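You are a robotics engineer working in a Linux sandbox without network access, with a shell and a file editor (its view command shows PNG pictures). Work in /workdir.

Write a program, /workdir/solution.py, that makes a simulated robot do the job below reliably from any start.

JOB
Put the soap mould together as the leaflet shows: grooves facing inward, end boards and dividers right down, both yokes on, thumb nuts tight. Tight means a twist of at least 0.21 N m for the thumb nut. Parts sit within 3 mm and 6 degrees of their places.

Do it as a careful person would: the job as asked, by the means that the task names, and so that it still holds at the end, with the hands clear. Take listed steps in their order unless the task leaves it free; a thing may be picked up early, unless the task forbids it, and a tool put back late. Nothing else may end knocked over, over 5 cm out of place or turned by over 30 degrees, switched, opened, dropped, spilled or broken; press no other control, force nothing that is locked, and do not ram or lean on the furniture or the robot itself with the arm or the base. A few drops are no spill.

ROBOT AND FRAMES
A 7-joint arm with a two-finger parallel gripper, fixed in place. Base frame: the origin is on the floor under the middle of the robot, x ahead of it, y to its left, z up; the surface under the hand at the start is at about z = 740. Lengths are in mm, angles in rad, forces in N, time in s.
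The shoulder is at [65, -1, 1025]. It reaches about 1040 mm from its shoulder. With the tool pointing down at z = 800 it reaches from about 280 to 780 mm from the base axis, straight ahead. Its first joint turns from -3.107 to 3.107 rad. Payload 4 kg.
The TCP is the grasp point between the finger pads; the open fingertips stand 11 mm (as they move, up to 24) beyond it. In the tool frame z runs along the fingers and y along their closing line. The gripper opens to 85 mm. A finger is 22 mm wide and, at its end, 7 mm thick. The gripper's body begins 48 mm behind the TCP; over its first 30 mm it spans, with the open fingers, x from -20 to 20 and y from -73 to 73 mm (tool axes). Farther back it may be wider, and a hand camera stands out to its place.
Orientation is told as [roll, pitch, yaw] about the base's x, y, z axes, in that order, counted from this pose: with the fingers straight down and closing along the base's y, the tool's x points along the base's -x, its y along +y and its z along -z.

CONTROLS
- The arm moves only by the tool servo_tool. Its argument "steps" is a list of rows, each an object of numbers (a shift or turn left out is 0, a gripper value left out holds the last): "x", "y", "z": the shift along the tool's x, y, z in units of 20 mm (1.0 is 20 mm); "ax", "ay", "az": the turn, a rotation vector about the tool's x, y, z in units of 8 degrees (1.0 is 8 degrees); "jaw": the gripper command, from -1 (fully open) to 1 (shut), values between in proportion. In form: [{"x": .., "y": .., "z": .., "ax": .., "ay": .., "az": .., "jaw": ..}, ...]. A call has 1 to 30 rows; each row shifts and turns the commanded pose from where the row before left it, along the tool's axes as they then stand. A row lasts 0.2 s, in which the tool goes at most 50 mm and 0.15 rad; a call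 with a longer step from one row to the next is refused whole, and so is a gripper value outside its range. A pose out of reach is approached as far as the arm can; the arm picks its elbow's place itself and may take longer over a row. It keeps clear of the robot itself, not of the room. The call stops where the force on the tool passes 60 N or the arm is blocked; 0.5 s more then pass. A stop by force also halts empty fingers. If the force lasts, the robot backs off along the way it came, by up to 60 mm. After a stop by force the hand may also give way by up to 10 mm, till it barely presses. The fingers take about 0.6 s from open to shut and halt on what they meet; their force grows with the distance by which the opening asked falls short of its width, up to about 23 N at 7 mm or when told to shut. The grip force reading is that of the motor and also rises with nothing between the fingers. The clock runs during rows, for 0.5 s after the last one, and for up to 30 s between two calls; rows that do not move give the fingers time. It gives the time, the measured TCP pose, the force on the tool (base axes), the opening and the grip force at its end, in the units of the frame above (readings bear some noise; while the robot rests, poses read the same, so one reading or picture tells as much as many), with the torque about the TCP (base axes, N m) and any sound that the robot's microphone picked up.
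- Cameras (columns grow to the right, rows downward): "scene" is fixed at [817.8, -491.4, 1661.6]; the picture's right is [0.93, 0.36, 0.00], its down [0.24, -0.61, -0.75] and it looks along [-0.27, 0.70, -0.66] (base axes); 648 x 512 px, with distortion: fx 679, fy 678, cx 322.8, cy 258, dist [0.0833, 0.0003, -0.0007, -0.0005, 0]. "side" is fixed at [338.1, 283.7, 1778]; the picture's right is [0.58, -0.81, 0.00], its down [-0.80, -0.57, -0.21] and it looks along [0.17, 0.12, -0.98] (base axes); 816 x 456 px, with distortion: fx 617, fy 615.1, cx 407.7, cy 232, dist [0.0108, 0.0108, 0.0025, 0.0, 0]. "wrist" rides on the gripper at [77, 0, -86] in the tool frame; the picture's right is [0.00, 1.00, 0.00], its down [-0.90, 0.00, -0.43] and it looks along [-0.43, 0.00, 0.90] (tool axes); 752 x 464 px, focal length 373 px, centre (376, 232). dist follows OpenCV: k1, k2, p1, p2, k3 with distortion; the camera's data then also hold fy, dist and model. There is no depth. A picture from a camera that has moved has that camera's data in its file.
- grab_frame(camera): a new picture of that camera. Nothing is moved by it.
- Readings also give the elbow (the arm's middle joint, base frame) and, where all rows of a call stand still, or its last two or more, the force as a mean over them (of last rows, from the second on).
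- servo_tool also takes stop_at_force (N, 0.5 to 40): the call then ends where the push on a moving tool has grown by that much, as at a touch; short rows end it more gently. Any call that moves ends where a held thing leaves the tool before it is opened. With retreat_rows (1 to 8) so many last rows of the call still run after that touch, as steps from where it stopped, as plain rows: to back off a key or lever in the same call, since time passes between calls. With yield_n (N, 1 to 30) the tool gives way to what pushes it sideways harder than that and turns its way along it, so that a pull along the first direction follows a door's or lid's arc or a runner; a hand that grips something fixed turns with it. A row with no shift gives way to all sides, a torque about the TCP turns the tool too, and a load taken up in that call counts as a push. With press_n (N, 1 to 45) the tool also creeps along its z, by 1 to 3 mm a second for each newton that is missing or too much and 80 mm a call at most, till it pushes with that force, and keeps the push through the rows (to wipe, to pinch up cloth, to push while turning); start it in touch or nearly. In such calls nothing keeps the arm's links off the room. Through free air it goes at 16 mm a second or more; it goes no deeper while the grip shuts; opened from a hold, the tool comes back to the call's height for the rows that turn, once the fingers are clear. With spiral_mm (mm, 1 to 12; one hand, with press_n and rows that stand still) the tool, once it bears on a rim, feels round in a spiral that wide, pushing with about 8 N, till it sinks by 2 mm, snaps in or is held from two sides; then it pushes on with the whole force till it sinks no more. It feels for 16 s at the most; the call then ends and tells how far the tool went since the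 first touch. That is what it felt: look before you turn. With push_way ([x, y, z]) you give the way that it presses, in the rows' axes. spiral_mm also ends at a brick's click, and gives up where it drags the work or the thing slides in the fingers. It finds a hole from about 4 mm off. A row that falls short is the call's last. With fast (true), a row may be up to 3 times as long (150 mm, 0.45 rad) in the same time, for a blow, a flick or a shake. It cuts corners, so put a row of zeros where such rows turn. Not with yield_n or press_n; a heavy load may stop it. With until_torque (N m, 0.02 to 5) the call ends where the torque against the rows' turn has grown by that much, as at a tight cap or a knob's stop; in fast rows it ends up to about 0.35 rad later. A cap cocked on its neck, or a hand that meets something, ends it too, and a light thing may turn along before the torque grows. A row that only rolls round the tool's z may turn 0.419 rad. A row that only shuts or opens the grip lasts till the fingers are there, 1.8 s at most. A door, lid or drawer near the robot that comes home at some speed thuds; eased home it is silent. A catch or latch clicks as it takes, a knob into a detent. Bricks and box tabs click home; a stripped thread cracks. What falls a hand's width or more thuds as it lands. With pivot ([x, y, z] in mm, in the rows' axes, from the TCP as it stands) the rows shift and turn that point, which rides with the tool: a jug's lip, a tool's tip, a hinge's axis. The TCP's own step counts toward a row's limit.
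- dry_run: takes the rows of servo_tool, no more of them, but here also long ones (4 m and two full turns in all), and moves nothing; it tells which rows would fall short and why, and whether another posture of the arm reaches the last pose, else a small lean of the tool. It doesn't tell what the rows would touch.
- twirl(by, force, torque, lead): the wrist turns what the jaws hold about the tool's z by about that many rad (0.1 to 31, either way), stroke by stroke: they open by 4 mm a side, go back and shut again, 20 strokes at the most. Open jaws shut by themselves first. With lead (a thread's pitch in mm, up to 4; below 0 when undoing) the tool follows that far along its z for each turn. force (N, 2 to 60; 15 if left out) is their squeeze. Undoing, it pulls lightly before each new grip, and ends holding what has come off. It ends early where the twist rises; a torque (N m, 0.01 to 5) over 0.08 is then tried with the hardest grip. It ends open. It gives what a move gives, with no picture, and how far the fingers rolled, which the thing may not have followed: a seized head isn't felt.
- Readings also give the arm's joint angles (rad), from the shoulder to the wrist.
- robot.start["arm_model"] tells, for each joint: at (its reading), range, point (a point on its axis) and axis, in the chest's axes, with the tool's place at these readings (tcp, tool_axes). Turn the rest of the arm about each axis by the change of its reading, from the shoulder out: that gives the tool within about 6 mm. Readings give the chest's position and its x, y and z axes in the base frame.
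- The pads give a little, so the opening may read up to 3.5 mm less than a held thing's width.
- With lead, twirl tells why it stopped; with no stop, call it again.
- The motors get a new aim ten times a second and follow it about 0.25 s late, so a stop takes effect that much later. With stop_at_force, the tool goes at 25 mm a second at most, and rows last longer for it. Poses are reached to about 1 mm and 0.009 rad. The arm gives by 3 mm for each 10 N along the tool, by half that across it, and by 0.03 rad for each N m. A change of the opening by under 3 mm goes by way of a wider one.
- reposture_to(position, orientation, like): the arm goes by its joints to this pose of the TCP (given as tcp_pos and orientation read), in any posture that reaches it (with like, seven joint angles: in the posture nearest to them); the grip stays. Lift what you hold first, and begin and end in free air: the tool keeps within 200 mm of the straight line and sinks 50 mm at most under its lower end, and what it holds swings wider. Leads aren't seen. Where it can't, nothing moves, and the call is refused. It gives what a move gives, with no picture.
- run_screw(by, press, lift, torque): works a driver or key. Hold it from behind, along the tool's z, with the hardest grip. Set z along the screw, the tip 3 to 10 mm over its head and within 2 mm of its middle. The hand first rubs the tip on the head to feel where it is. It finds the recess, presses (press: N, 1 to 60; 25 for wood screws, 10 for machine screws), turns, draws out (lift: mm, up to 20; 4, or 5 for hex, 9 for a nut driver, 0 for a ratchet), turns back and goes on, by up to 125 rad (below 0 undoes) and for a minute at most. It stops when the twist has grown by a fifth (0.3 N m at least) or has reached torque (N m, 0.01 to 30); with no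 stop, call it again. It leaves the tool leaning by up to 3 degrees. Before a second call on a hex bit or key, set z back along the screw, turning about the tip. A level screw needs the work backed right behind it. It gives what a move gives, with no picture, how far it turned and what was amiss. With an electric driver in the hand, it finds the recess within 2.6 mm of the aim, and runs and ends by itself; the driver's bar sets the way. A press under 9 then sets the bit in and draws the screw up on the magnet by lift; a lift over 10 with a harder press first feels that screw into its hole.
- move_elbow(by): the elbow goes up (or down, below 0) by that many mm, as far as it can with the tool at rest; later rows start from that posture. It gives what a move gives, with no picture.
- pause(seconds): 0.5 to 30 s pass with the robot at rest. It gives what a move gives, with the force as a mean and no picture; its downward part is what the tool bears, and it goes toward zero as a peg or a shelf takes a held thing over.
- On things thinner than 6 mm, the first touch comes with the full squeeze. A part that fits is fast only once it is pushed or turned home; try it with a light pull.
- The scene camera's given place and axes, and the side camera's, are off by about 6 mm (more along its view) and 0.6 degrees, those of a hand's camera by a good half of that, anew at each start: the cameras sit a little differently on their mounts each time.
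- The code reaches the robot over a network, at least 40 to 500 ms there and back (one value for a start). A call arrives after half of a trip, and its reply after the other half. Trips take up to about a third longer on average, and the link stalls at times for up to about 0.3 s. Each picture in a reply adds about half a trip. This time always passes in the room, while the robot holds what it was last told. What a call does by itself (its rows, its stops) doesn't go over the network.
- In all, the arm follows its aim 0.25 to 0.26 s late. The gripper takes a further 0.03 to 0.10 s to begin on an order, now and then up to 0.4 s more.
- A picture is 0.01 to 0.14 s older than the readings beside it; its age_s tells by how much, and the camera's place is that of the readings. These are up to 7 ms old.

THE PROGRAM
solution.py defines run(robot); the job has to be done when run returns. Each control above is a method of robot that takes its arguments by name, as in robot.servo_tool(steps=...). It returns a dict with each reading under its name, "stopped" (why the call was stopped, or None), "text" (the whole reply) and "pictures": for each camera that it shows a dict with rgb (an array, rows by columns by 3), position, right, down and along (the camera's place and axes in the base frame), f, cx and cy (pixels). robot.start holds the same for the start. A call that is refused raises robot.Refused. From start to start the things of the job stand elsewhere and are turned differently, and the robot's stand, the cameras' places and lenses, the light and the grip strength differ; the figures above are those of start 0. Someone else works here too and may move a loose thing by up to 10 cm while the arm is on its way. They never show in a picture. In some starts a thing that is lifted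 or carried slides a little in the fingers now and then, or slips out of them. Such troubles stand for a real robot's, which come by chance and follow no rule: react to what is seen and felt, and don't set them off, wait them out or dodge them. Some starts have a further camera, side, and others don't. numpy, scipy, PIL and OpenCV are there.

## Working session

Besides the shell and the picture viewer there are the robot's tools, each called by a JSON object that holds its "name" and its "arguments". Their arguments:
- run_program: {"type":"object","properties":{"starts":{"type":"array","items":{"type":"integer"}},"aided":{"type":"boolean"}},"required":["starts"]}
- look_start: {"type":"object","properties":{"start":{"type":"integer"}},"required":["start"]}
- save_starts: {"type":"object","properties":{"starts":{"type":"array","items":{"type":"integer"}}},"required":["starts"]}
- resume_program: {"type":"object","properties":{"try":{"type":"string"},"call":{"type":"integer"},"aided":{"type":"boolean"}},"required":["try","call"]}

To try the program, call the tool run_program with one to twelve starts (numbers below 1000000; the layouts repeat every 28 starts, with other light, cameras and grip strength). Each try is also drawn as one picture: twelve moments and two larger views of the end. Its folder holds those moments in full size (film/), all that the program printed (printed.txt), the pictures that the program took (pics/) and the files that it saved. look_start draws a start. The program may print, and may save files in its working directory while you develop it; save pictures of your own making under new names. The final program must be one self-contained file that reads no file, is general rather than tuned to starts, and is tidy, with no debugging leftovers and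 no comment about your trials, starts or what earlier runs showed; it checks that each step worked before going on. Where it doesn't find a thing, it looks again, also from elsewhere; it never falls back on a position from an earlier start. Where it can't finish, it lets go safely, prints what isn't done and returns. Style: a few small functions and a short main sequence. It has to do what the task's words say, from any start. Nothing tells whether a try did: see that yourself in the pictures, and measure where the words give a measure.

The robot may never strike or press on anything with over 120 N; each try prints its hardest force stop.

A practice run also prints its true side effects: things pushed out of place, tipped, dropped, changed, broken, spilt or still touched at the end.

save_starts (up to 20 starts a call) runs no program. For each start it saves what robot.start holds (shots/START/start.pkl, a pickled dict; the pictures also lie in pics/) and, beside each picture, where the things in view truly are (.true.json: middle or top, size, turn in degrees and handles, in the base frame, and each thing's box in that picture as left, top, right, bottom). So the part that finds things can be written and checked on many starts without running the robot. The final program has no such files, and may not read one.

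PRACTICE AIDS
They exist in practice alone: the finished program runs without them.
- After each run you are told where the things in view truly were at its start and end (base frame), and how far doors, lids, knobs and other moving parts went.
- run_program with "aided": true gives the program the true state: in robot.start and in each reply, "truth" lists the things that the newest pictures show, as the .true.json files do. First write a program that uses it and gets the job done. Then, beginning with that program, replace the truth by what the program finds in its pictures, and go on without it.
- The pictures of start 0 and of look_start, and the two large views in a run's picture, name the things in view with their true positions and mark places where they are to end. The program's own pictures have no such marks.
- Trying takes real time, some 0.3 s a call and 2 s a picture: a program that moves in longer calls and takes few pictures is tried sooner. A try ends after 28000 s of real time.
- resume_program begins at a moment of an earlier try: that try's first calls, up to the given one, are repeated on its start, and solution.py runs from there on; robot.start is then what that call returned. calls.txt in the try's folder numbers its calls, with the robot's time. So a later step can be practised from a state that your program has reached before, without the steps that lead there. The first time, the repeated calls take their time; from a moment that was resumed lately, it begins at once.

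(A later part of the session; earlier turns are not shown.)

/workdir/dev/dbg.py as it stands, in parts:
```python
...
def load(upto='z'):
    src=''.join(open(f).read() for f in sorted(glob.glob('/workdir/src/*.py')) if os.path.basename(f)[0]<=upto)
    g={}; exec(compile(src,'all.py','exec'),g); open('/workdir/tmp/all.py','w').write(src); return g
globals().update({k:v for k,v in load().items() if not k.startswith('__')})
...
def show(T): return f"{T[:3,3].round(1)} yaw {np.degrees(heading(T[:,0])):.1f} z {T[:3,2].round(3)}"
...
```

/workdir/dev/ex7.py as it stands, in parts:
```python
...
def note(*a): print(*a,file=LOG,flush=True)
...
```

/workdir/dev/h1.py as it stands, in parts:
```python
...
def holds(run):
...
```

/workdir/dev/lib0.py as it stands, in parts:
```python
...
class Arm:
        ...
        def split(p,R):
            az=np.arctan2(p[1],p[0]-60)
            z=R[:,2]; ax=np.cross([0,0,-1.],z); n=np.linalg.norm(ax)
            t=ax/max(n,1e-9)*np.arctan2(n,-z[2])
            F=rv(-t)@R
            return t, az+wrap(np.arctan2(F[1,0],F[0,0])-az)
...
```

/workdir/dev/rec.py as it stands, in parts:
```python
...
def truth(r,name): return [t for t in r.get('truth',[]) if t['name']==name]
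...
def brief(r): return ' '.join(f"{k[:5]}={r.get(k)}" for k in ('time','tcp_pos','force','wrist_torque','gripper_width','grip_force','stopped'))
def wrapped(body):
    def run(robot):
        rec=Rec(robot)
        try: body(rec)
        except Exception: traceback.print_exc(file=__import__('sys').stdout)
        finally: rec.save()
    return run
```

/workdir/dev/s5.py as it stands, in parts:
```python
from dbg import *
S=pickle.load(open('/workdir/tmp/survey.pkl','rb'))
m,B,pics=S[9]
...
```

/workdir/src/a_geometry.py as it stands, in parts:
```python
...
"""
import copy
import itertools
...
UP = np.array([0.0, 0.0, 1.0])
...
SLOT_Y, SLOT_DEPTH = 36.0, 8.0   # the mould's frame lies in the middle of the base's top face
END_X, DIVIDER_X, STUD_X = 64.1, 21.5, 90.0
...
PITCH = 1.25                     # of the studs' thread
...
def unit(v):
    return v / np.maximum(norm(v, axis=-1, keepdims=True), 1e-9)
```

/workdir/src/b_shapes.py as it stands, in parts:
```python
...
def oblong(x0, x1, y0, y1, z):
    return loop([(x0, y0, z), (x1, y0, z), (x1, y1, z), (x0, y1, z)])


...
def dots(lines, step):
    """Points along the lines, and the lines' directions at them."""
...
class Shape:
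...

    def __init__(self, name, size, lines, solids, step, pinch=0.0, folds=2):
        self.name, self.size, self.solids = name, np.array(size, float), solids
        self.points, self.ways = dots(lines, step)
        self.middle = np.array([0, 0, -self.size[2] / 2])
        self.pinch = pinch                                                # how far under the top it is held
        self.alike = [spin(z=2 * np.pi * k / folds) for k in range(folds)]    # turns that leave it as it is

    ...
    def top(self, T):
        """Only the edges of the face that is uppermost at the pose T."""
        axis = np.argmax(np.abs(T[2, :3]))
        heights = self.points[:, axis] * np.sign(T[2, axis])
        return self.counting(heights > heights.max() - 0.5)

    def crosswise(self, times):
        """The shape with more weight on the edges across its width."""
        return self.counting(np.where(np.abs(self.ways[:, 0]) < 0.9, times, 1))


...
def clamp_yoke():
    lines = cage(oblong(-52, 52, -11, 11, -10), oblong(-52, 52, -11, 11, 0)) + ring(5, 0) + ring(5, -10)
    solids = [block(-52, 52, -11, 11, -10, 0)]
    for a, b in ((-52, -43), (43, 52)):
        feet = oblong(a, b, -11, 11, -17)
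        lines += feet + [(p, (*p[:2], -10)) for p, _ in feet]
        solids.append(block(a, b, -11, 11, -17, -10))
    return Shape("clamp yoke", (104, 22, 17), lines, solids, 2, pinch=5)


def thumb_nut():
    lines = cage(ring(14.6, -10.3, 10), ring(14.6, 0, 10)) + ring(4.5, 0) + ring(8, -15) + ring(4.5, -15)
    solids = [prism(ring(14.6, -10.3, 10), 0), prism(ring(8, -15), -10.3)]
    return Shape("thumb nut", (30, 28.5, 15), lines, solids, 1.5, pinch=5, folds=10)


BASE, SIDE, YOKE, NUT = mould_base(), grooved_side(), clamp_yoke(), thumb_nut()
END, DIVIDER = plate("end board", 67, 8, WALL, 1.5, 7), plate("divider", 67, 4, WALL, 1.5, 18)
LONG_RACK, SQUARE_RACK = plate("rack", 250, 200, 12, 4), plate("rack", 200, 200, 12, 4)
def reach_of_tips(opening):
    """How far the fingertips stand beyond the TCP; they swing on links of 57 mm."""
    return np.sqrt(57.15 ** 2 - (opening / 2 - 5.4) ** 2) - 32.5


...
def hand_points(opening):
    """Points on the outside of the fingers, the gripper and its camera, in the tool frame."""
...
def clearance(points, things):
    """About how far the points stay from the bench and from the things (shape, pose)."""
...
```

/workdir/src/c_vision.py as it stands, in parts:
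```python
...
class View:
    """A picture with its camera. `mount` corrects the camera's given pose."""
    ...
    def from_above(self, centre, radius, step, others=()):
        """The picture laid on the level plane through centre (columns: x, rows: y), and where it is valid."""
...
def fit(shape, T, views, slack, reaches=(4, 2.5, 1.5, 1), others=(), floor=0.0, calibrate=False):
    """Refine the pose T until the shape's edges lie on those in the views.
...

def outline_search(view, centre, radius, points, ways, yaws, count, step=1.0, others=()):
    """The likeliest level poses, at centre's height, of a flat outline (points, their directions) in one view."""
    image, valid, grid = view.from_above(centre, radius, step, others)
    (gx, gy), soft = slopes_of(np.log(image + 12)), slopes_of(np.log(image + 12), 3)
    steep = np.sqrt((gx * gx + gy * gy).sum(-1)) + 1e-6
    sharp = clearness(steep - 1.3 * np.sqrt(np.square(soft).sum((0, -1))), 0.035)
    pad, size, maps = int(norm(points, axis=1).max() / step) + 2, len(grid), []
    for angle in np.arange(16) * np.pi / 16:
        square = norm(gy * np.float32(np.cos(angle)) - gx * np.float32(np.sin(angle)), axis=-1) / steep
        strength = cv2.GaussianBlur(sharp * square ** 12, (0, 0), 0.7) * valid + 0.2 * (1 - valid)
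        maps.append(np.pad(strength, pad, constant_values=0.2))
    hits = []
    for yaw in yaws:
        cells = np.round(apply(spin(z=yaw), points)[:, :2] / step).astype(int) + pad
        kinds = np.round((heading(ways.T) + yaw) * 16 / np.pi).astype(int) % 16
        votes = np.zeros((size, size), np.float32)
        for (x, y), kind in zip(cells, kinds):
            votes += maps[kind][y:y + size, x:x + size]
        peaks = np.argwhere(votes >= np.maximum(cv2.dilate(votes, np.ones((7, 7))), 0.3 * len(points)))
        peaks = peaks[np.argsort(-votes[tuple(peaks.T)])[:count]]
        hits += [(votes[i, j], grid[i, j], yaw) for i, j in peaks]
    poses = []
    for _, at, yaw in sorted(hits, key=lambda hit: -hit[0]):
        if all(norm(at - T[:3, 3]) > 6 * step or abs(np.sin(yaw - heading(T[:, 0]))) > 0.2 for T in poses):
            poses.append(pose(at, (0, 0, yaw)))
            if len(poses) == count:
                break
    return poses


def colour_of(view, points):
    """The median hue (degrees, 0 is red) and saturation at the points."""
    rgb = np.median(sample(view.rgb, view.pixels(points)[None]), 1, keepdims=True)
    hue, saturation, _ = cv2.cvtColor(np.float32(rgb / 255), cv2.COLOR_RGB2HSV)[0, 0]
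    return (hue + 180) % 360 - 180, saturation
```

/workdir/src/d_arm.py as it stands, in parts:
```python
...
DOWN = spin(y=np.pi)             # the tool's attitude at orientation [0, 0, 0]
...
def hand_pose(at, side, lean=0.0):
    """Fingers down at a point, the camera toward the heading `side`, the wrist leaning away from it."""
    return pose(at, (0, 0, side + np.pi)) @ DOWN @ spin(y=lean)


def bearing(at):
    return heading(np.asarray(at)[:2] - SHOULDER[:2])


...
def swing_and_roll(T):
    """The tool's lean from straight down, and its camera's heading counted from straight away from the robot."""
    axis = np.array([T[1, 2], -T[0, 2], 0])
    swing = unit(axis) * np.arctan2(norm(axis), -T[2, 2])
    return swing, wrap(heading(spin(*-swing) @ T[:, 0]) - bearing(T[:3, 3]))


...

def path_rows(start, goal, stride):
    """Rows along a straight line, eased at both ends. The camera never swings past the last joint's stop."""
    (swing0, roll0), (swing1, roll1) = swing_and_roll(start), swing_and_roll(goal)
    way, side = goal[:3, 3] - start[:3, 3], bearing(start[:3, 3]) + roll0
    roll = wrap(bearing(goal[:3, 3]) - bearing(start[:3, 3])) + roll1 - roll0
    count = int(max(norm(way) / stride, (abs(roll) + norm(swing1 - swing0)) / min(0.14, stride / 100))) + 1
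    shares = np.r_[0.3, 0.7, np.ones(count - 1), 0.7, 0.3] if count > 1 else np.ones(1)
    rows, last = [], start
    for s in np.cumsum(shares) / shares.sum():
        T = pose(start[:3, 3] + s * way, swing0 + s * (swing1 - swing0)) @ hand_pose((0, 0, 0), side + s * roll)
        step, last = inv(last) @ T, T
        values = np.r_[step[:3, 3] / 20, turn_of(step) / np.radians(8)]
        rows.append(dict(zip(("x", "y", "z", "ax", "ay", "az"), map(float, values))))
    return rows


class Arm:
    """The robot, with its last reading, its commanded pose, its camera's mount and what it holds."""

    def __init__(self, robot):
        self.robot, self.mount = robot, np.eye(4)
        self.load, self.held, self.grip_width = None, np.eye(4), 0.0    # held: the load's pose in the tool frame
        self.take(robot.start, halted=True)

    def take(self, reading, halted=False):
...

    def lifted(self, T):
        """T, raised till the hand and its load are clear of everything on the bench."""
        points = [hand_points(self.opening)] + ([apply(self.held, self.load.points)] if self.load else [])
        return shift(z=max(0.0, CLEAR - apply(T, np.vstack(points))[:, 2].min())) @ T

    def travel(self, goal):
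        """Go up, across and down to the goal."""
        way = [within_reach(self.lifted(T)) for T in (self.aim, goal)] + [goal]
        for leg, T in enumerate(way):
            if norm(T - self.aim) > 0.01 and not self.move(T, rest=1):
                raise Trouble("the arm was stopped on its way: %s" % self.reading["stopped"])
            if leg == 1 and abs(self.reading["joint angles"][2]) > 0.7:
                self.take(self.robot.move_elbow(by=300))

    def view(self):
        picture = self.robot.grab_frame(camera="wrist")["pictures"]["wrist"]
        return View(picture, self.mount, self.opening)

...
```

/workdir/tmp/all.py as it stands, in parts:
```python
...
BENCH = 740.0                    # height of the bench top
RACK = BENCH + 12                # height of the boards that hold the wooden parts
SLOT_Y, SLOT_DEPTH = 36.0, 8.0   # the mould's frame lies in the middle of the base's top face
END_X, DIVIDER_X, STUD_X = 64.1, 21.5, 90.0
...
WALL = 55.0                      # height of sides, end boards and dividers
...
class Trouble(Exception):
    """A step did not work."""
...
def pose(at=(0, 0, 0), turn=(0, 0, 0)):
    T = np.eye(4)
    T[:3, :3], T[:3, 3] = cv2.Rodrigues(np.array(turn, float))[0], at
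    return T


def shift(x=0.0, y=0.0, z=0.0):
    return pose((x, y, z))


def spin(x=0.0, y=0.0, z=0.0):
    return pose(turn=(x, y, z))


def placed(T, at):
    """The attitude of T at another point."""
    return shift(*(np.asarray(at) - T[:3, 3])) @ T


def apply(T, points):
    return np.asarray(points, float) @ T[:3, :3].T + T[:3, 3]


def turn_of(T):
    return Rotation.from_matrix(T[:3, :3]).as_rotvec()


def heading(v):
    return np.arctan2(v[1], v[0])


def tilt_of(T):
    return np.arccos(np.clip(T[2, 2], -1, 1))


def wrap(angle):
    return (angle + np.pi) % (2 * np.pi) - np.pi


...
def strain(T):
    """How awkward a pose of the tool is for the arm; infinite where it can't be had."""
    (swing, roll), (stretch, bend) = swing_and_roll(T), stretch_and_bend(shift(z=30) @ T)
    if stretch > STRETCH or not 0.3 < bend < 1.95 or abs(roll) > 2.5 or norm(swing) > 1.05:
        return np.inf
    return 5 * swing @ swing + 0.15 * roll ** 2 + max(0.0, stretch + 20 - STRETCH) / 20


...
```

View /workdir/tmp/m.png

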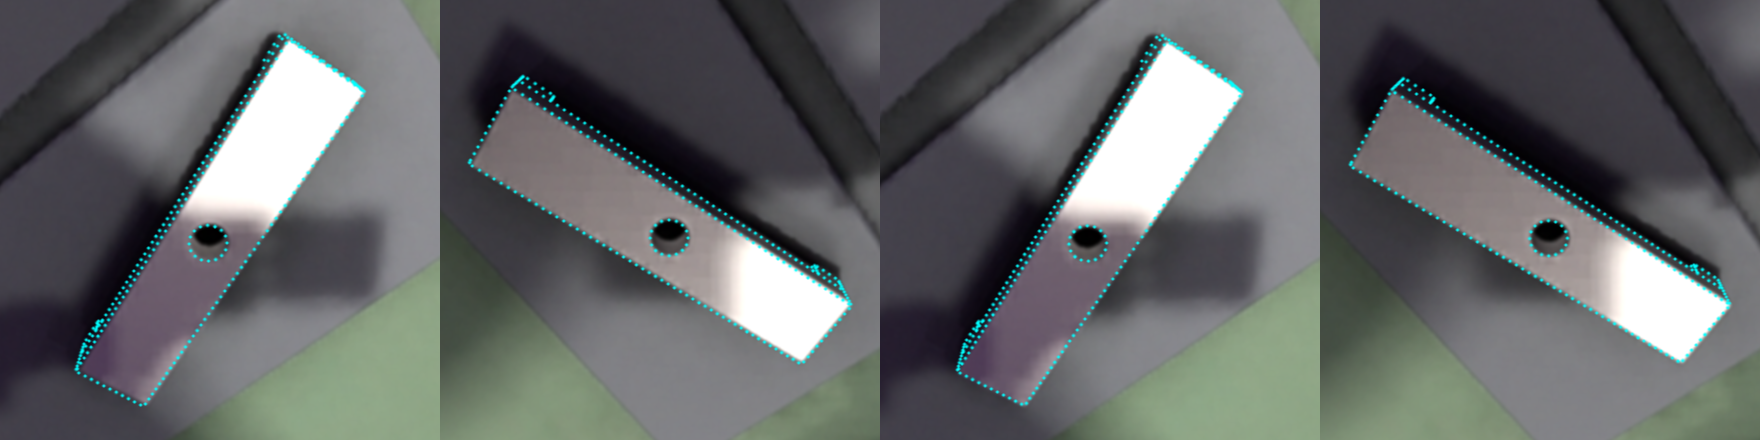

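```bash
cd /workdir; cp -r src tmp/src_v2; python3 - <<'EOF'
p='src/d_arm.py'; s=open(p).read()
a=s.index('class Arm:'); b=s.index('    def lifted(self, T):')
s=s[:a]+'''def apart(A, B):
    """The distance and the angle between two poses."""
    return norm((A - B)[:3, 3]), norm(turn_of(inv(A) @ B))


class Arm:
    """The robot, with its last reading, its commanded pose, its camera's mount and what it holds."""

    def __init__(self, robot):
        self.robot, self.mount = robot, np.eye(4)
        self.load, self.held, self.grip_width = None, np.eye(4), 0.0    # held: the load's pose in the tool frame
        self.take(robot.start)
        self.aim = self.tool

    def take(self, reading):
        self.reading, self.opening = reading, reading["gripper_width"]
        self.tool = pose(reading["tcp_pos"], Rotation.from_euler("xyz", reading["orientation"]).as_rotvec()) @ DOWN

    def call(self, control, aim=None, **arguments):
        """Use one of the robot's controls. Tells whether the tool came to the aim."""
        try:
            self.take(getattr(self.robot, control)(**arguments))
        except self.robot.Refused as refusal:
            raise Trouble("%s was refused: %s" % (control, refusal))
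        arrived = aim is not None and not self.reading["stopped"] and np.less(apart(aim, self.tool), (5, 0.04)).all()
        error = inv(aim) @ self.tool if arrived else None
        self.aim = aim @ pose(0.4 * error[:3, 3], 0.4 * turn_of(error)) if arrived else self.tool
        if self.load and (self.opening < self.grip_width - 2.5 or "left the tool" in str(self.reading["stopped"])):
            name, self.load = self.load.name, None
            raise Trouble("the %s slipped out of the fingers" % name)
        return arrived

    def move(self, goal, stride=45.0, **options):
        """Go straight to the goal. Tells whether the arm went the whole way."""
        way = path_to(self.aim, goal, stride) + [goal]
        for first in range(0, len(way), 30):
            part = way[first:first + 30]
            rows = [row_of(inv(a) @ b) for a, b in zip([self.aim] + part, part)]
            if not self.call("servo_tool", part[-1], steps=rows, **options):
                return False
        return True

    def settle(self, goal):
        """Go to a goal nearby and take out what the arm is off by."""
        for _ in range(3):
            self.move(goal, 10)
            if np.less(apart(self.tool, goal), (0.7, 0.008)).all():
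                break

    def grip(self, opening):
        """Set the opening, letting go of any load; 0 shuts with all the force."""
        self.load = None
        self.call("servo_tool", self.aim, steps=[{"jaw": float(np.clip(1 - opening / 42.5, -1, 1))}])

'''+s[b:]
a=s.index('        for leg, T in enumerate(way):'); b=s.index('    def view(self):')
s=s[:a]+'''        for leg, T in enumerate(way):
            if np.greater(apart(self.aim, T), (1.5, 0.02)).any() and not self.move(T):
                if self.reading["stopped"] or not (self.move(T, 25) or apart(self.tool, T)[0] < 30):
                    raise Trouble("the arm did not get where it was sent (%s)" % self.reading["stopped"])
            if leg == 1 and abs(self.reading["joint angles"][2]) > 0.7:
                self.call("move_elbow", by=300)

'''+s[b:]
a=s.index('def path_rows('); b=s.index('def apart(')
s=s[:a]+'''def path_to(start, goal, stride):
    """Poses along a straight line, eased at both ends. The camera never swings past the last joint's stop."""
    (swing0, roll0), (swing1, roll1) = swing_and_roll(start), swing_and_roll(goal)
    way, side = goal[:3, 3] - start[:3, 3], bearing(start[:3, 3]) + roll0
    roll = wrap(bearing(goal[:3, 3]) - bearing(start[:3, 3])) + roll1 - roll0
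    count = int(max(norm(way) / stride, (abs(roll) + norm(swing1 - swing0)) / min(0.13, stride / 100))) + 1
    shares = np.r_[0.3, 0.7, np.ones(count - 1), 0.7, 0.3] if count > 1 else np.ones(1)
    return [pose(start[:3, 3] + s * way, swing0 + s * (swing1 - swing0)) @ hand_pose((0, 0, 0), side + s * roll)
            for s in np.cumsum(shares) / shares.sum()]


def row_of(step):
    values = np.r_[step[:3, 3] / 20, turn_of(step) / np.radians(8)]
    return dict(zip(("x", "y", "z", "ax", "ay", "az"), map(float, values)))


'''+s[b:]
open(p,'w').write(s)
p='src/c_vision.py'; s=open(p).read()
s=s.replace('''def outline_search(view, centre, radius, points, ways, yaws, count, step=1.0, others=()):
    """The likeliest level poses, at centre's height, of a flat outline (points, their directions) in one view."""
    image, valid, grid = view.from_above(centre, radius, step, others)''','''def outline_search(view, centre, length, width, count, others=()):
    """The likeliest level poses of an oblong round about the centre and at its height."""
    step = 2.0 if width > 100 else 1.0
    image, valid, grid = view.from_above(centre, 220, step, others)''')
s=s.replace('''    pad, size, maps =''','''    outline = oblong(-length / 2, length / 2, -width / 2, width / 2, 0)
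    points, ways = np.concatenate([dots(outline[::2], 4 * step), dots(outline[1::2], min(width / 14 + 0.7, 8))], 1)
    pad, size, maps =''')
s=s.replace("    for yaw in yaws:\n","    for yaw in np.arange(0, np.pi, 3.2 * step / length):\n")
a=s.index('def colour_of')
s=s[:a].rstrip('\n')+'\n\n\n'
open(p,'w').write(s)
EOF
cat > src/e_find.py <<'EOF'
# ---------------------------------------------------------------- finding things

UPRIGHT, REVERSED = np.eye(4), spin(z=np.pi)
RACKED = RACK - SLOT_DEPTH + WALL

# How things show from above: the width of the outline, its height, and the poses that go with it.
OUTLINES = {
    SIDE: [(12, RACKED, [UPRIGHT, REVERSED])], END: [(8, RACKED, [UPRIGHT])], DIVIDER: [(4, RACKED, [UPRIGHT])],
    LONG_RACK: [(200, RACK, [UPRIGHT])], SQUARE_RACK: [(200, RACK, [UPRIGHT])],
    YOKE: [(22, BENCH + 23, [UPRIGHT]), (17, BENCH + 21, [spin(x=0.35), spin(x=-0.35)]),
           (10, BENCH + 24, [turn @ spin(x=np.pi / 2) @ shift(0, -11, 5) for turn in YOKE.alike])]}

# The attitudes in which parts may lie.
ATTITUDES = {
    SIDE: [UPRIGHT, REVERSED], END: [UPRIGHT], DIVIDER: [UPRIGHT],
    YOKE: [spin(x=roll) for roll in (0, 0.3, -0.3, np.pi / 2, -np.pi / 2, np.pi)] + [spin(y=0.13), spin(y=-0.13)],
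    NUT: [spin(z=way * np.pi / 4) @ spin(y=tilt) @ spin(z=turn) for turn in (0, np.pi / 10)
          for tilt, ways in ((0, 1), (0.45, 8), (1.0, 8), (np.pi / 2, 8), (np.pi, 1)) for way in range(ways)]}

# Where to look from, in the mould's frame.
STATIONS = [(-280, -50), (270, -50), (-190, -120), (190, -130), (-380, -100), (370, -110), (0, -170), (0, 40)]


def peaks_of(image, grid, least, spacing):
    """The grid's points at the image's peaks, highest first."""
    peaks = np.argwhere(image >= np.maximum(cv2.dilate(image, np.ones((spacing, spacing))), least))
    return [grid[i, j] for i, j in sorted(peaks, key=lambda peak: -image[tuple(peak)])]


def brown_patches(views):
    """Places at the height of the base's top that look brown in the views."""
    total = 0
    for view in views:
        image, valid, grid = view.from_above(np.array([0, 0, BENCH + 30]), 900, 5.0)
        red, green, blue = cv2.split(image)
        brown = np.clip((red / (green + 3) - 1.2) / 0.3, 0, 1) * (green > 0.85 * blue) * valid
        total += np.maximum(cv2.GaussianBlur(brown, (0, 0), 9) - 1.3 * cv2.GaussianBlur(brown, (0, 0), 25), 0)
    return peaks_of(total * (np.abs(norm(grid[..., :2], axis=-1) - 600) < 170), grid, 0.1, 41)


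def brass_patches(view, centre):
    image, valid, grid = view.from_above(np.r_[centre[:2], RACK + 5], 220, 1.0)
    red, green, blue = cv2.split(image)
    brass = np.clip((np.minimum(red / 1.05, green) / (blue + 4) - 1.4) / 0.4, 0, 1) * valid
    return peaks_of(cv2.GaussianBlur(brass, (0, 0), 8) - cv2.GaussianBlur(brass, (0, 0), 20), grid, 0.3, 25)


def best_fit(shape, guesses, views, slack, reaches, others=(), floor=0.0):
    """The pose that fits best, starting from each of the guesses, and its score."""
    def refined(T):
        if shape is not YOKE:
            return fit(shape, T, views, slack, reaches, others, floor)
        T, score = fit(shape.top(T), T, views, slack, reaches, others)    # its sides mirror the bench and hardly show
        return T, (score + fit(shape, T, views, slack, (2, 1), others)[1]) / 2
    return max(map(refined, guesses), key=lambda result: result[1])


def base_near(arm, place):
    """The base's pose, with y pointing away from the robot, or None. Calibrates the camera's mount on it."""
    views = [arm.look(place, 330, bearing(place), 0.3)]
    guesses = outline_search(views[0], place, *BASE.size[:2], 8)
    if not guesses:
        return None
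    T, score = best_fit(BASE, guesses, views, [10, 10, 5, 0.01, 0.01, 0.05], (6, 4, 2, 1))
    note("base first", show(T), score)
    if score > 0.5:
        T = placed(spin(z=heading(T[:, 0]) + np.pi * (T[:2, 1] @ T[:2, 3] < 0)), np.r_[T[:2, 3], place[2]])
        views += [arm.look(T[:3, 3], 240, heading(T[:, 1]) + turn) for turn in (-np.pi / 2, 0, np.pi / 2)]
        T, score = fit(BASE, T, views, [10, 10, 1, 1e-4, 1e-4, 0.05], (12, 8, 5, 3, 2, 1, 1), calibrate=True)
        note("base", show(T), score)
        if score > 0.65:
            arm.mount = inv(views[0].given) @ views[0].camera
            return T


def find_base(arm):
    views, start = [View(picture) for picture in arm.robot.start["pictures"].values()], bearing(arm.tool[:3, 3])
    for turn in (0.0, -0.6, 0.4, None):
        for place in [place for place in brown_patches(views) if abs(wrap(bearing(place) - start)) < 1.2][:2]:
            T = base_near(arm, place)
            if T is not None:
                return T
        if turn is not None:
            arm.travel(hand_pose(apply(spin(z=start + turn), [420, 0, BENCH + 300]), start + turn, 0.6))
            views = [arm.view(), View(arm.robot.grab_frame(camera="scene")["pictures"]["scene"])]
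    raise Trouble("the mould base was not found")


def floor_of(shape):
    """The height under which a loose part is hidden by its slot."""
    return RACK + 1 if shape.size[2] == WALL else 0.0


def spot(shape, view, centre, built):
    """Likely poses of the shape round about the centre, the best first."""
    if shape is NUT:
        return [shift(*place) @ shift(z=3) for place in brass_patches(view, centre)]
    found = []
    for width, height, poses in OUTLINES[shape]:
        for level in outline_search(view, np.r_[centre[:2], height], shape.size[0], width, 12, built):
            guesses, slack = [level @ T for T in poses], [4, 4, 3, 0.02, 0.02, 0.05]
            found.append(best_fit(shape, guesses, [view], slack, (3, 2, 1), built, floor_of(shape)))
    note("spot", shape.name, [round(float(s), 2) for _, s in sorted(found, key=lambda result: -result[1])[:5]])
    return [T for T, score in sorted(found, key=lambda result: -result[1]) if score > 0.4]


def examine(arm, shape, T, built):
    """Look at a part from two sides. Gives its pose and how well it fits."""
    at = apply(T, shape.middle)
    views = [arm.look(at, 190, bearing(at) + turn) for turn in (-0.8, 0.8)]
    guesses = [pose(at, (0, 0, heading(T[:, 0]))) @ attitude @ shift(*-shape.middle) for attitude in ATTITUDES[shape]]
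    give = {NUT: 0.2, YOKE: 0.1}.get(shape, 0.05)
    return best_fit(shape, guesses, views, [4, 4, 4, give, give, give], (7, 5, 3, 2, 1), built, floor_of(shape))


def find(arm, shape, built, near):
    """A loose part's pose and the rack beside it. The search begins near that place in the mould's frame."""
    mould, tried = built[0][1], [seat[:3, 3] for kind, seat in built if kind is shape]
    for station in sorted(STATIONS, key=lambda station: norm(np.subtract(station, near))):
        centre = apply(mould, [*station, 0])
        view, tried = arm.look(centre, 330, heading(mould[:, 1]), 0.3), tried[:sum(k is shape for k, _ in built)]
        for T in spot(shape, view, centre, built)[:4]:
            if all(norm(T[:2, 3] - place[:2]) > 15 for place in tried):
                tried.append(T[:3, 3])
                T, score = examine(arm, shape, T, built)
                note("examined", shape.name, show(T), score)
                if score > shape.sure:
                    rack = LONG_RACK if station[0] < 0 else SQUARE_RACK
                    return T, [(rack, R) for R in spot(rack, view, centre, built)[:1]]
    raise Trouble("no loose %s was found" % shape.name)


EOF
python3 - <<'EOF'
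p='/workdir/src/b_shapes.py'; s=open(p).read()
s=s.replace("step, pinch=0.0, folds=2):","step, pinch=0.0, folds=2, sure=0.6):")
s=s.replace("        self.alike = [spin","        self.sure = sure                                                  # the least score of a true fit\n        self.alike = [spin")
s=s.replace("2, pinch=5)","2, pinch=5, sure=0.55)").replace("pinch=5, folds=10)","pinch=5, folds=10, sure=0.5)")
open(p,'w').write(s)
p='/workdir/dev/dbg.py'; s=open(p).read()
s=s.replace("    g={}; exec","    g={'note':lambda *a:None,'show':lambda T:'','brief':lambda r:''}; exec")
open(p,'w').write(s)
EOF
cd dev; cat > s6.py <<'EOF'
from dbg import *
S=pickle.load(open('/workdir/tmp/survey.pkl','rb'))
class Fake:
    def __init__(s,V): s.V=list(V)
    def look(s,*a): return s.V.pop(0)
out=[]
for s,(m,B,pics) in S.items():
    built=[(BASE,B)]+[(sh,B@k@T) for k in END.alike for sh,T in((SIDE,shift(0,-36,47)),(END,pose((END_X,0,55),(0,0,np.pi/2))),(DIVIDER,pose((DIVIDER_X,0,55),(0,0,np.pi/2))))]
    for shape,o,u,rack in((YOKE,0,-280,LONG_RACK),(NUT,5,270,SQUARE_RACK)):
        ov=View(pics[o][0],m,85); c=apply(B,[u,-70,0]); t0=time.time()
        F=spot(shape,ov,c,built); t1=time.time(); R=spot(rack,ov,c,built)
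        ys=[t for t in pics[o][1] if t['name']==shape.name]
        rt=[t for t in pics[o][1] if 'board' in t['name'] and t['size'][2]<20]
        line=f"{s} {shape.name[-4:]} {t1-t0:.0f}s {[round(min(norm((T[:3,3]-t['centre'])[:2]) for t in ys)) for T in F[:5]]} rack {[round(min(norm((T[:3,3]-t['centre'])[:2]) for t in rt),1) for T in R[:2]]}"
        for k,t in enumerate(ys):
            near=[T for T in F if norm(T[:2,3]-t['centre'][:2])<15]
            if not near: line+=f" | MISSED {t['tilt']}"; continue
            T,sc=examine(Fake([View(p,m,85) for p,_ in pics[o+1+2*k:o+3+2*k]]),shape,near[0],built)
            line+=f" | {(apply(T,shape.middle)-t['centre']).round(1)} {np.degrees(tilt_of(T)):.0f}/{t['tilt']} {sc:.2f}"
            out.append((s,shape.name,T,R[:1],B))
        print(line.replace('np.float64',''))
pickle.dump(out,open('/workdir/tmp/loose.pkl','wb'))
EOF
python3 s6.py
```

```text
1 yoke 6s [1, 1, 92, 101, 2] rack [(132.0), (134.1)] | [ 0.4 -0.  -0.4] 8/7 0.80 | [-0.2  0.  -0.6] 7/6 0.78
1  nut 0s [2, 1] rack [(0.7), (0.7)] | [0.2 0.1 0.6] 1/0 0.72 | [0.  0.5 0.7] 90/90 0.64
12 yoke 6s [0, 0, 1, 141, 160] rack [(134.5), (0.2)] | [ 0.1 -0.3 -0.6] 6/5 0.85 | [ 0.2 -0.7  0.8] 2/0 0.84
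12  nut 0s [1, 2] rack [(0.9), (0.9)] | [-0.  -0.4  1. ] 2/0 0.69 | [-0.  -0.8  0.5] 2/0 0.70
7 yoke 6s [1, 9, 1, 12, 2] rack [(0.2), (133.7)] | [ 0.4 -0.1  0.8] 1/0 0.79 | [ 0.3 -0.1  0.3] 90/90 0.72
7  nut 0s [1, 2] rack [(0.7), (0.7)] | [0.7 0.1 0.6] 1/0 0.71 | [ 0.2 -0.2  1.1] 2/0 0.73
8 yoke 6s [1, 1, 1, 1, 138] rack [(0.7), (134.9)] | [ 0.5 -0.4  0.5] 2/0 0.80 | [ 0.4 -0.9  0.6] 2/0 0.81
8  nut 0s [1, 1] rack [(0.5), (0.5)] | [0.  0.6 0.1] 57/56 0.68 | [-0.2 -0.5  1.1] 1/0 0.68
9 yoke 5s [1, 1, 1, 2] rack [(132.3), (134.3)] | [ 0.   0.5 -1.6] 17/20 0.81 | [-0.3 -0.1 -1.1] 2/0 0.76
9  nut 0s [3, 2] rack [(0.3), (0.3)] | [-0.1 -0.5 -0.4] 1/0 0.69 | [-0.1 -0.4 -1. ] 2/0 0.71
11 yoke 6s [1, 1, 2] rack [(134.2), (134.1)] | [-0.1  0.8 -1. ] 7/8 0.79 | [-0.2 -0.6  0.2] 1/0 0.85
11  nut 0s [1, 2] rack [(0.7), (0.7)] | [-0.2  0.9  0.7] 58/58 0.74 | [0.1 0.  0.4] 2/0 0.74
21 yoke 6s [1, 1, 1, 1, 1] rack [(1.3), (133.7)] | [-0.4 -0.4  0.4] 8/9 0.79 | [-0.5 -0.8 -0.3] 7/7 0.75
21  nut 0s [2, 1] rack [(0.8), (0.8)] | [-0.6 -0.6  1. ] 19/22 0.71 | [-0.3  0.1  1.4] 4/0 0.69
23 yoke 7s [8, 1, 2, 154, 3] rack [(134.2), (0.8)] | [ 1.  -0.1 -0.5] 7/7 0.85 | [ 0.5 -0.1 -0.7] 94/90 0.69
23  nut 0s [2, 2] rack [(1.0), (1.0)] | [0.2 0.1 0. ] 1/0 0.74 | [ 0.5 -0.  -0.7] 1/0 0.71
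24 yoke 6s [0, 1, 1, 1, 174] rack [(1.6), (132.5)] | [ 0.1 -0.1  0.1] 0/0 0.75 | [ 0.  -0.1 -0.9] 2/0 0.79
24  nut 0s [1, 3] rack [(0.6), (0.7)] | [ 0.3  0.1 -0.8] 1/0 0.75 | [ 0.1  0.4 -0.2] 2/0 0.64
17 yoke 6s [2, 1, 4, 3, 79] rack [(118.3), (92.6)] | [-0.3  0.6 -0.1] 7/8 0.81 | [-0.1 -0.5  0.6] 5/5 0.84
17  nut 0s [2, 2] rack [(0.3), (0.3)] | [-0.6  0.2  1.1] 1/0 0.70 | [-0.1  1.   0.8] 4/0 0.66
```

```bash
cd /workdir; python3 - <<'EOF'
p='src/e_find.py'; s=open(p).read()
s=s.replace('''    LONG_RACK: [(200, RACK, [UPRIGHT])], SQUARE_RACK: [(200, RACK, [UPRIGHT])],
''','')
a=s.index('def find(arm')
s=s[:a]+'''def racks_in(view, centre, rack):
    """The rack as a list of (shape, pose), empty if the view doesn't show it."""
    levels = outline_search(view, np.r_[centre[:2], RACK], *rack.size[:2], 1)
    fits = [fit(rack, T, [view], [4, 4, 0.01, 1e-4, 1e-4, 0.03], (3, 2, 1)) for T in levels]
    note("rack", [(show(T), score) for T, score in fits])
    return [(rack, T) for T, score in fits if score > 0.4]


def find(arm, shape, built, near):
    """A loose part's pose and the rack beside it. The search begins near that place in the mould's frame."""
    mould = built[0][1]
    for station in sorted(STATIONS, key=lambda station: norm(np.subtract(station, near))):
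        centre = apply(mould, [*station, 0])
        view = arm.look(centre, 330, heading(mould[:, 1]), 0.3)
        tried = [seat for kind, seat in built if kind is shape]
        for T in spot(shape, view, centre, built)[:5]:
            if all(norm((T - other)[:2, 3]) > 15 for other in tried):
                tried.append(T)
                T, score = examine(arm, shape, T, built)
                note("examined", shape.name, show(T), score)
                if score > shape.sure:
                    return T, racks_in(view, centre, LONG_RACK if station[0] < 0 else SQUARE_RACK)
    raise Trouble("no loose %s was found" % shape.name)


'''
open(p,'w').write(s)
p='src/b_shapes.py'; s=open(p).read()
s=s.replace("sure=0.55)","sure=0.62)").replace("sure=0.5)","sure=0.52)")
open(p,'w').write(s)
EOF
cat > src/f_handle.py <<'EOF'
# ---------------------------------------------------------------- handling parts

Plan = collections.namedtuple("Plan", "start grasp width goal")    # the grasp is the tool's pose in the part's frame

NUDGES = [(0, 0), (0, 1), (0, -1), (1, 0), (-1, 0), (1, 1), (-1, -1), (1, -1), (-1, 1), (0, 2), (0, -2)]


def grasps_of(shape, T):
    """(cost, grasp, width) for the ways to take the part at T. The fingers close along its y, but for a fallen yoke."""
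    frame, width = shift(z=-shape.pinch), shape.size[1]
    if shape is YOKE and abs(T[2, 1]) > 0.7:
        frame, width = frame @ spin(x=-np.sign(T[2, 1]) * np.pi / 2) @ shift(z=6), 10
    for side, lean, along in itertools.product((0, np.pi), np.arange(-31, 32) / 10, (0, 14, -14)[:1 + 2 * (shape is YOKE)]):
        grasp = frame @ hand_pose((along, 0, 0), side, lean)
        if (T @ grasp)[2, 2] < -0.5:
            for beyond, cost in ((8, 0), (5, 0.6), (3, 1.5), (1, 4)):
                yield cost + abs(along) / 14, grasp @ shift(z=beyond - reach_of_tips(width)), width


def plan_for(shape, T, goals, things):
    """The easiest way to bring the part at T to one of the goals with the hand clear of the things, or None."""
    options = []
    for turn in shape.alike[:max(1, len(shape.alike) // 2)]:
        for cost, grasp, width in grasps_of(shape, T @ turn):
            cost += strain(T @ turn @ grasp)
            for goal in goals if cost < np.inf else ():
                if (goal @ turn @ grasp)[2, 2] < -0.5:
                    options.append((cost + strain(goal @ turn @ grasp), Plan(T @ turn, grasp, width, goal @ turn)))
    best, choice = np.inf, None
    for cost, plan in sorted(options, key=lambda option: option[0]):
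        if cost >= best:
            break
        rooms = np.array([clearance(apply(at @ plan.grasp, hand_points(plan.width + play)), things)
                          for at, play in ((plan.start, 12), (plan.goal, 3))])
        cost += np.maximum(3 - rooms, 0).sum()
        if rooms.min() > 0 and cost < best:
            best, choice = cost, plan
    return choice


def righted(shape, T, mould):
    """Poses on the bench before the mould from which the part at T falls toward upright."""
    axis = unit(np.cross(T[:3, 2], UP)) if T[2, 2] > -0.8 else T[:3, 1]
    turned = spin(*axis * min(tilt_of(T), 0.96 if T[2, 2] > -0.8 else 1.7)) @ placed(T, (0, 0, 0))
    place = np.r_[apply(mould, [0, -160, 0])[:2], BENCH - apply(turned, shape.points)[:, 2].min()]
    return [pose(place, (0, 0, yaw)) @ turned for yaw in np.arange(12) * np.pi / 6]


def pick_up(arm, shape, plan, built):
    """Take the part, after a last look from close by."""
    arm.travel(plan.start @ plan.grasp @ shift(z=-55))
    slack = np.abs(plan.start[:3, :3].T) @ [[3, 0.005], [3, 0.005], [0.3, 0.03]]
    T, score = best_fit(shape, [plan.start], [arm.view()], slack.T.ravel(), (6, 4, 2, 1), built, floor_of(shape))
    note("  hover", show(T), score)
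    if score < shape.sure - 0.2:
        raise Trouble("the %s is not where it was seen" % shape.name)
    goal = T @ plan.grasp
    arm.grip(plan.width + 12)
    arm.settle(goal @ shift(z=-shape.pinch - 16))
    blocked = not arm.move(goal, 4, stop_at_force=4) and apart(arm.tool, goal)[0] > 3
    if not blocked:
        arm.grip(0)
    note("  gripped", blocked, brief(arm.reading))
    if blocked or not -3.5 < arm.opening - plan.width < 2:
        let_go(arm, plan.width + 12)
        raise Trouble("the fingers missed the %s" % shape.name)
    error = inv(arm.tool) @ goal    # the pads leave only the errors in their own plane
    arm.held = pose(error[:3, 3] * [1, 0, 1], turn_of(error) * [0, 1, 0]) @ inv(plan.grasp)
    arm.load, arm.grip_width = shape, arm.opening
    arm.move(shift(z=20) @ arm.aim, 8)


def check_hold(arm, bumped):
    """Measure anew how the load sits between the fingers. It may have slid; after a bump it may have turned too."""
    shape, views, T = arm.load.crosswise(6), [arm.view()], arm.tool @ arm.held
    guesses, slack = [shift(z=-slide) @ T for slide in (0, 4, 8)], [1, 0.5, 3, 0.003, 0.0005, 0.003]
    found, score = best_fit(shape, guesses, views, slack, (8, 5, 3, 2, 1))
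    if bumped:
        guesses = [arm.tool @ spin(y=turn) @ arm.held for turn in (-0.2, -0.1, 0, 0.1, 0.2)]
        turned, better = best_fit(shape, guesses, views, [3, 0.5, 3, 0.003, 0.1, 0.003], (8, 5, 3, 2, 1))
        if better > score + 0.08:
            found, score = turned, better
    note("  hold", (inv(T) @ found)[:3, 3], turn_of(inv(T) @ found) * 100, round(score, 2))
    if score > 0.35:
        arm.held = inv(arm.tool) @ found


def sink(arm, height, stride, force):
    """Lower the load toward that height till it meets the force. Gives the height that it came to."""
    arm.move(shift(z=height - (arm.tool @ arm.held)[2, 3]) @ arm.aim, stride, stop_at_force=force)
    return (arm.tool @ arm.held)[2, 3]


def lower_into(arm, seat, depth, nudge=1.3):
    """Set the load into its seat by feel; it may first meet something `depth` above it. Where it does, try beside."""
    level, floor = spin(z=heading(seat[:, 0])), seat[2, 3]
    arm.travel(shift(z=depth + 15) @ seat @ inv(arm.held))
    for count, (x, y) in enumerate(NUDGES):
        above = shift(*apply(level, [nudge * x, nudge * y, depth + 3])) @ seat
        arm.move(shift(z=floor + depth + 15 - (arm.tool @ arm.held)[2, 3]) @ arm.aim, 12)
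        check_hold(arm, bumped=count > 0)
        arm.settle(above @ inv(arm.held))
        height = sink(arm, floor + depth - 5, 2, 3.5)
        for force in (5, 9) if count > 1 or height < floor + depth - 1.5 else (5,):
            if height > floor + 1.5:
                height = sink(arm, floor - 3, 4, force)
            note("  lowered", (x, y), force, (inv(seat) @ arm.tool @ arm.held)[:3, 3], arm.reading["force"])
        if height < floor + 2.5:
            return
    raise Trouble("the %s does not go into its place" % arm.load.name)


def let_go(arm, opening):
    arm.grip(opening)
    arm.move(arm.aim @ shift(z=-45), 15)
    arm.grip(85)


def carry(arm, shape, plan, built, depth, nudge=1.3):
    """Carry the plan out. If the part doesn't go in, it is put back."""
    pick_up(arm, shape, plan, built)
    try:
        lower_into(arm, plan.goal, depth, nudge)
    except Trouble:
        if arm.load:
            lower_into(arm, plan.start, SLOT_DEPTH)
        raise
    finally:
        let_go(arm, plan.width + 5)


def sight_in(arm, shape, seat, built, turns=(-0.7, 0.7)):
    """The part's pose in the frame of its seat, or None if the pictures don't show it there."""
    views = [arm.look(seat[:3, 3], 190, bearing(seat[:3, 3]) + turn) for turn in turns]
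    guesses = [shift(z=up) @ seat @ spin(z=turn) for up in (0, 7) for turn in (0, np.pi / 10)[:1 + (shape is NUT)]]
    T, score = best_fit(shape, guesses, views, [3, 3, 4, 0.05, 0.05, 0.1], (7, 5, 3, 2, 1), built, BENCH + 31)
    note("  seated", (inv(seat) @ T)[:3, 3], turn_of(inv(seat) @ T) * 100, round(score, 2))
    return inv(seat) @ T if score > shape.sure - 0.15 else None


def seated(arm, shape, seat, built):
    """Whether pictures show the part in its seat. A board may lean as far as its groove lets it."""
    for turns in ((-0.7, 0.7), (-1.4, 0, 1.4)):
        T = sight_in(arm, shape, seat, built, turns)
        if T is not None and norm(apply(T, shape.middle) - shape.middle) < 2.8 and tilt_of(T) < 0.12:
            return True
    return False


EOF
cat > src/g_main.py <<'EOF'
# ---------------------------------------------------------------- the job

# In the leaflet's order: the part, one of its two seats, how far above it the part enters, where to look first.
STEPS = [(SIDE, shift(0, -SLOT_Y, WALL - SLOT_DEPTH), SLOT_DEPTH, (-280, -50)),
         (END, pose((END_X, 0, WALL), (0, 0, np.pi / 2)), WALL - SLOT_DEPTH, (270, -50)),
         (DIVIDER, pose((DIVIDER_X, 0, WALL), (0, 0, np.pi / 2)), WALL - SLOT_DEPTH, (270, -50)),
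         (YOKE, pose((STUD_X, 0, 57), (0, 0, np.pi / 2)), 25, (-280, -50)),
         (NUT, shift(STUD_X, 0, 79.5), 7.5, (270, -50))]
NUT_HOME = 72.0                  # height of a nut's top when it bears on its yoke
TWIST = 0.3                      # N m; tight is 0.21


def add_part(arm, shape, seats, depth, near, built):
    """Find a loose part and set it into one of the seats. Gives that seat."""
    mould = built[0][1]
    for _ in range(7):
        T, racks = find(arm, shape, built, near)
        near = apply(inv(mould), T[:3, 3])[:2]
        goals = [seat @ turn for seat in seats for turn in shape.alike]
        plan = plan_for(shape, T, goals, built + racks) if shape is NUT or tilt_of(T) < 0.8 else None
        note("  plan", plan and (plan.grasp[:3, 3], plan.grasp[:3, 2], plan.grasp[:3, 0]), len(arm.robot.log))
        try:
            if plan:
                carry(arm, shape, plan, built, depth)
            else:
                plan = plan_for(shape, T, righted(shape, T, mould), built + racks)
                if not plan:
                    raise Trouble("the fingers have no room beside the %s" % shape.name)
                near = (0, -160)
                carry(arm, shape, plan, built, 20, nudge=50)
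                continue
        except Trouble as trouble:
            print("Trying again:", trouble)
            note("TROUBLE", trouble, len(arm.robot.log), brief(arm.reading))
        if plan and seated(arm, shape, plan.goal, built):
            return plan.goal
    raise Trouble("a %s could not be set in" % shape.name)


def tighten(arm, seat, built):
    """Run the nut down its stud till it takes the twist."""
    home = placed(seat, np.r_[seat[:2, 3], built[0][1][2, 3] + NUT_HOME])
    for _ in range(3):
        T = sight_in(arm, NUT, home, built)
        if T is None:
            raise Trouble("a thumb nut is not on its stud")
        flats = [placed(home @ spin(z=heading(T[:, 0])) @ turn, apply(home, [0, 0, T[2, 3]])) for turn in NUT.alike]
        goal = min((S @ hand_pose((0, 0, reach_of_tips(NUT.size[1]) - 11), 0) for S in flats), key=strain)
        arm.travel(goal @ shift(z=-25))
        arm.grip(NUT.size[1] + 9)
        arm.settle(goal @ shift(z=-15))
        arm.move(goal, 4, stop_at_force=5)
        for _ in range(4):
            arm.call("twirl", by=15, lead=PITCH, torque=TWIST)
            note("  twirl", arm.reading["text"][:700].replace("\n", " "), truth(arm.reading, NUT.name))
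            tight = "torque asked for" in arm.reading["text"]
            if tight or arm.tool[2, 3] - reach_of_tips(NUT.size[1]) < home[2, 3] - 12.5:
                break
        probe(arm)
        let_go(arm, NUT.size[1] + 9)
        if tight and seated(arm, NUT, home, built):
            return
    raise Trouble("a thumb nut did not get tight")


def assemble(arm, to_do):
    built = [(BASE, find_base(arm))]
    for shape, seat, depth, near in STEPS:
        seats = [built[0][1] @ turn @ seat for turn in (UPRIGHT, REVERSED)]
        while seats:
            filled = add_part(arm, shape, seats, depth, near, built)
            built.append((shape, filled))
            seats = [seat for seat in seats if apart(seat, filled)[0] > 5]
            to_do.pop(0)
    for _, seat in built[-2:]:
        tighten(arm, seat, built[:-2])
        to_do.pop(0)


def run(robot):
    arm = Arm(robot)
    to_do = ["set in a " + step[0].name for step in STEPS for _ in range(2)] + ["tighten a thumb nut"] * 2
    try:
        assemble(arm, to_do)
        print("The mould is together and both thumb nuts are tight.")
    except Trouble as trouble:
        print("Stopped: %s. Not done: %s." % (trouble, "; ".join(to_do)))
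    try:
        arm.travel(arm.lifted(arm.aim))
    except Trouble as trouble:
        print("The hand may not be clear:", trouble)
EOF
sed -i 's/^import copy/import collections\nimport copy/' src/a_geometry.py
cat > dev/full.py <<'EOF'
LOG=open('notes.txt','w')
def note(*a): print(*a,file=LOG,flush=True)
def probe(arm):
    arm.grip(0); arm.call('pause',seconds=1.0); note('  probe0',brief(arm.reading))
    for i in range(6):
        arm.move(arm.aim@spin(z=0.02)); note('  probe',round(float(heading(arm.tool[:,0])),3),brief(arm.reading))
        if abs(arm.reading['wrist_torque'][2])>.4: break
    arm.grip(37)
run=wrapped(run)
EOF
cd dev; cat > s7.py <<'EOF'
from dbg import *
S=pickle.load(open('/workdir/tmp/survey.pkl','rb'))
L=pickle.load(open('/workdir/tmp/loose.pkl','rb'))
for s,name,T,_,B in L:
    m,B,pics=S[s]; shape=YOKE if 'yoke' in name else NUT
    o,u,rack=(0,-280,LONG_RACK) if shape is YOKE else (5,270,SQUARE_RACK)
    racks=racks_in(View(pics[o][0],m,85),apply(B,[u,-70,0]),rack)
    rt=[t for t in pics[o][1] if 'board' in t['name'] and t['size'][2]<20]
    built=[(BASE,B)]+[(sh,B@k@X) for k in END.alike for sh,X,_,_ in STEPS[:3 if shape is YOKE else 4]]
    seat=STEPS[3 if shape is YOKE else 4][1]
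    goals=[B@k@seat@t for k in END.alike for t in shape.alike]; t0=time.time()
    plan=plan_for(shape,T,goals,built+racks) if shape is NUT or tilt_of(T)<.8 else None; kind='direct'
    if not plan: plan=plan_for(shape,T,righted(shape,T,B),built+racks); kind='right'
    d=lambda P:(round(float(np.degrees(np.arccos(-(P@plan.grasp)[2,2])))),round(float(clearance(apply(P@plan.grasp,hand_points(plan.width+(12 if P is plan.start else 3))),built+racks)),1))
    print(s,name[-4:],round(np.degrees(tilt_of(T))),'rack',[round(float(min(norm((R[:3,3]-t['centre'])[:2]) for t in rt))) for _,R in racks],kind,plan and (apply(plan.grasp,[0,0,reach_of_tips(plan.width)]).round().tolist(),d(plan.start),d(plan.goal)),f'{time.time()-t0:.1f}s')
EOF
python3 s7.py
```

```text
1 yoke 8 rack [107] direct ([0.0, -0.0, -13.0], (8, 8.9), (0, 1.9)) 1.2s
1 yoke 7 rack [107] direct ([0.0, -0.0, -13.0], (7, 7.8), (0, 1.9)) 1.2s
1  nut 1 rack [1] direct ([-0.0, 0.0, -13.0], (1, 3.0), (0, 9.8)) 2.5s
1  nut 90 rack [1] direct ([4.0, -0.0, -8.0], (44, 3.5), (46, 6.3)) 0.8s
12 yoke 6 rack [1] direct ([-0.0, 0.0, -8.0], (6, 2.4), (0, 1.9)) 1.3s
12 yoke 2 rack [1] direct ([-0.0, 0.0, -13.0], (2, 4.1), (0, 1.9)) 0.9s
12  nut 2 rack [1] direct ([1.0, -0.0, -13.0], (4, 2.2), (6, 8.7)) 7.7s
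12  nut 2 rack [1] direct ([0.0, -0.0, -13.0], (2, 2.6), (0, 9.8)) 3.6s
7 yoke 1 rack [1] direct ([-0.0, 0.0, -13.0], (1, 4.6), (0, 1.9)) 0.7s
7 yoke 90 rack [1] right None 8.9s
7  nut 1 rack [] direct ([-0.0, 0.0, -13.0], (1, 14.7), (0, 9.8)) 2.5s
7  nut 2 rack [] direct ([-0.0, 0.0, -13.0], (2, 14.9), (0, 9.8)) 2.1s
8 yoke 2 rack [1] direct ([-0.0, 0.0, -13.0], (2, 3.8), (0, 1.9)) 0.8s
8 yoke 2 rack [1] direct ([-0.0, 0.0, -13.0], (2, 4.0), (0, 1.9)) 1.2s
8  nut 57 rack [1] direct ([2.0, -0.0, -10.0], (34, 4.8), (23, 8.8)) 1.9s
8  nut 1 rack [1] direct ([0.0, -0.0, -13.0], (1, 3.4), (0, 9.8)) 2.8s
9 yoke 17 rack [1] direct ([0.0, -0.0, -10.0], (17, 2.5), (0, 1.9)) 1.5s
9 yoke 2 rack [1] direct ([0.0, -0.0, -13.0], (2, 2.5), (0, 1.9)) 1.5s
9  nut 1 rack [1] direct ([0.0, -0.0, -10.0], (1, 4.8), (0, 11.8)) 4.7s
9  nut 2 rack [1] direct ([0.0, -0.0, -10.0], (2, 4.4), (0, 11.8)) 4.1s
11 yoke 7 rack [39] direct ([0.0, -0.0, -8.0], (4, 3.6), (6, 1.9)) 1.4s
11 yoke 1 rack [39] direct ([-15.0, 0.0, -13.0], (5, 1.6), (6, 1.8)) 3.7s
11  nut 58 rack [0] direct ([2.0, -0.0, -9.0], (30, 3.9), (29, 8.1)) 1.8s
11  nut 2 rack [0] direct ([0.0, -0.0, -13.0], (2, 2.6), (0, 9.8)) 3.8s
21 yoke 8 rack [107] direct ([0.0, -0.0, -13.0], (8, 9.7), (0, 1.9)) 0.6s
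21 yoke 7 rack [107] direct ([0.0, -0.0, -13.0], (7, 8.9), (0, 1.9)) 1.2s
21  nut 19 rack [2] direct ([-1.0, 0.0, -10.0], (15, 2.4), (11, 10.7)) 12.8s
21  nut 4 rack [2] direct ([0.0, -0.0, -13.0], (4, 3.4), (0, 9.8)) 2.3s
23 yoke 7 rack [107] direct ([-0.0, 0.0, -13.0], (7, 9.2), (0, 1.9)) 0.6s
23 yoke 94 rack [107] right ([0.0, -2.0, -5.0], (4, 7.1), (51, 4.2)) 0.8s
23  nut 1 rack [201] direct ([0.0, -0.0, -13.0], (1, 2.6), (0, 9.8)) 3.7s
23  nut 1 rack [201] direct ([0.0, -0.0, -13.0], (1, 13.6), (0, 9.8)) 1.9s
24 yoke 0 rack [107] direct ([-0.0, 0.0, -13.0], (0, 4.4), (0, 1.9)) 0.5s
24 yoke 2 rack [107] direct ([0.0, -0.0, -13.0], (2, 2.8), (0, 1.9)) 1.3s
24  nut 1 rack [] direct ([-0.0, 0.0, -13.0], (1, 13.6), (0, 9.8)) 2.3s
24  nut 2 rack [] direct ([0.0, -0.0, -10.0], (2, 4.5), (0, 11.8)) 4.9s
17 yoke 7 rack [105] direct ([-0.0, 0.0, -13.0], (7, 8.6), (0, 1.9)) 0.5s
17 yoke 5 rack [105] direct ([-0.0, 0.0, -13.0], (5, 12.5), (0, 1.9)) 0.8s
17  nut 1 rack [] direct ([0.0, -0.0, -13.0], (1, 15.4), (0, 9.8)) 2.1s
17  nut 4 rack [] direct ([-1.0, 0.0, -13.0], (1, 3.2), (6, 8.7)) 2.0s
```

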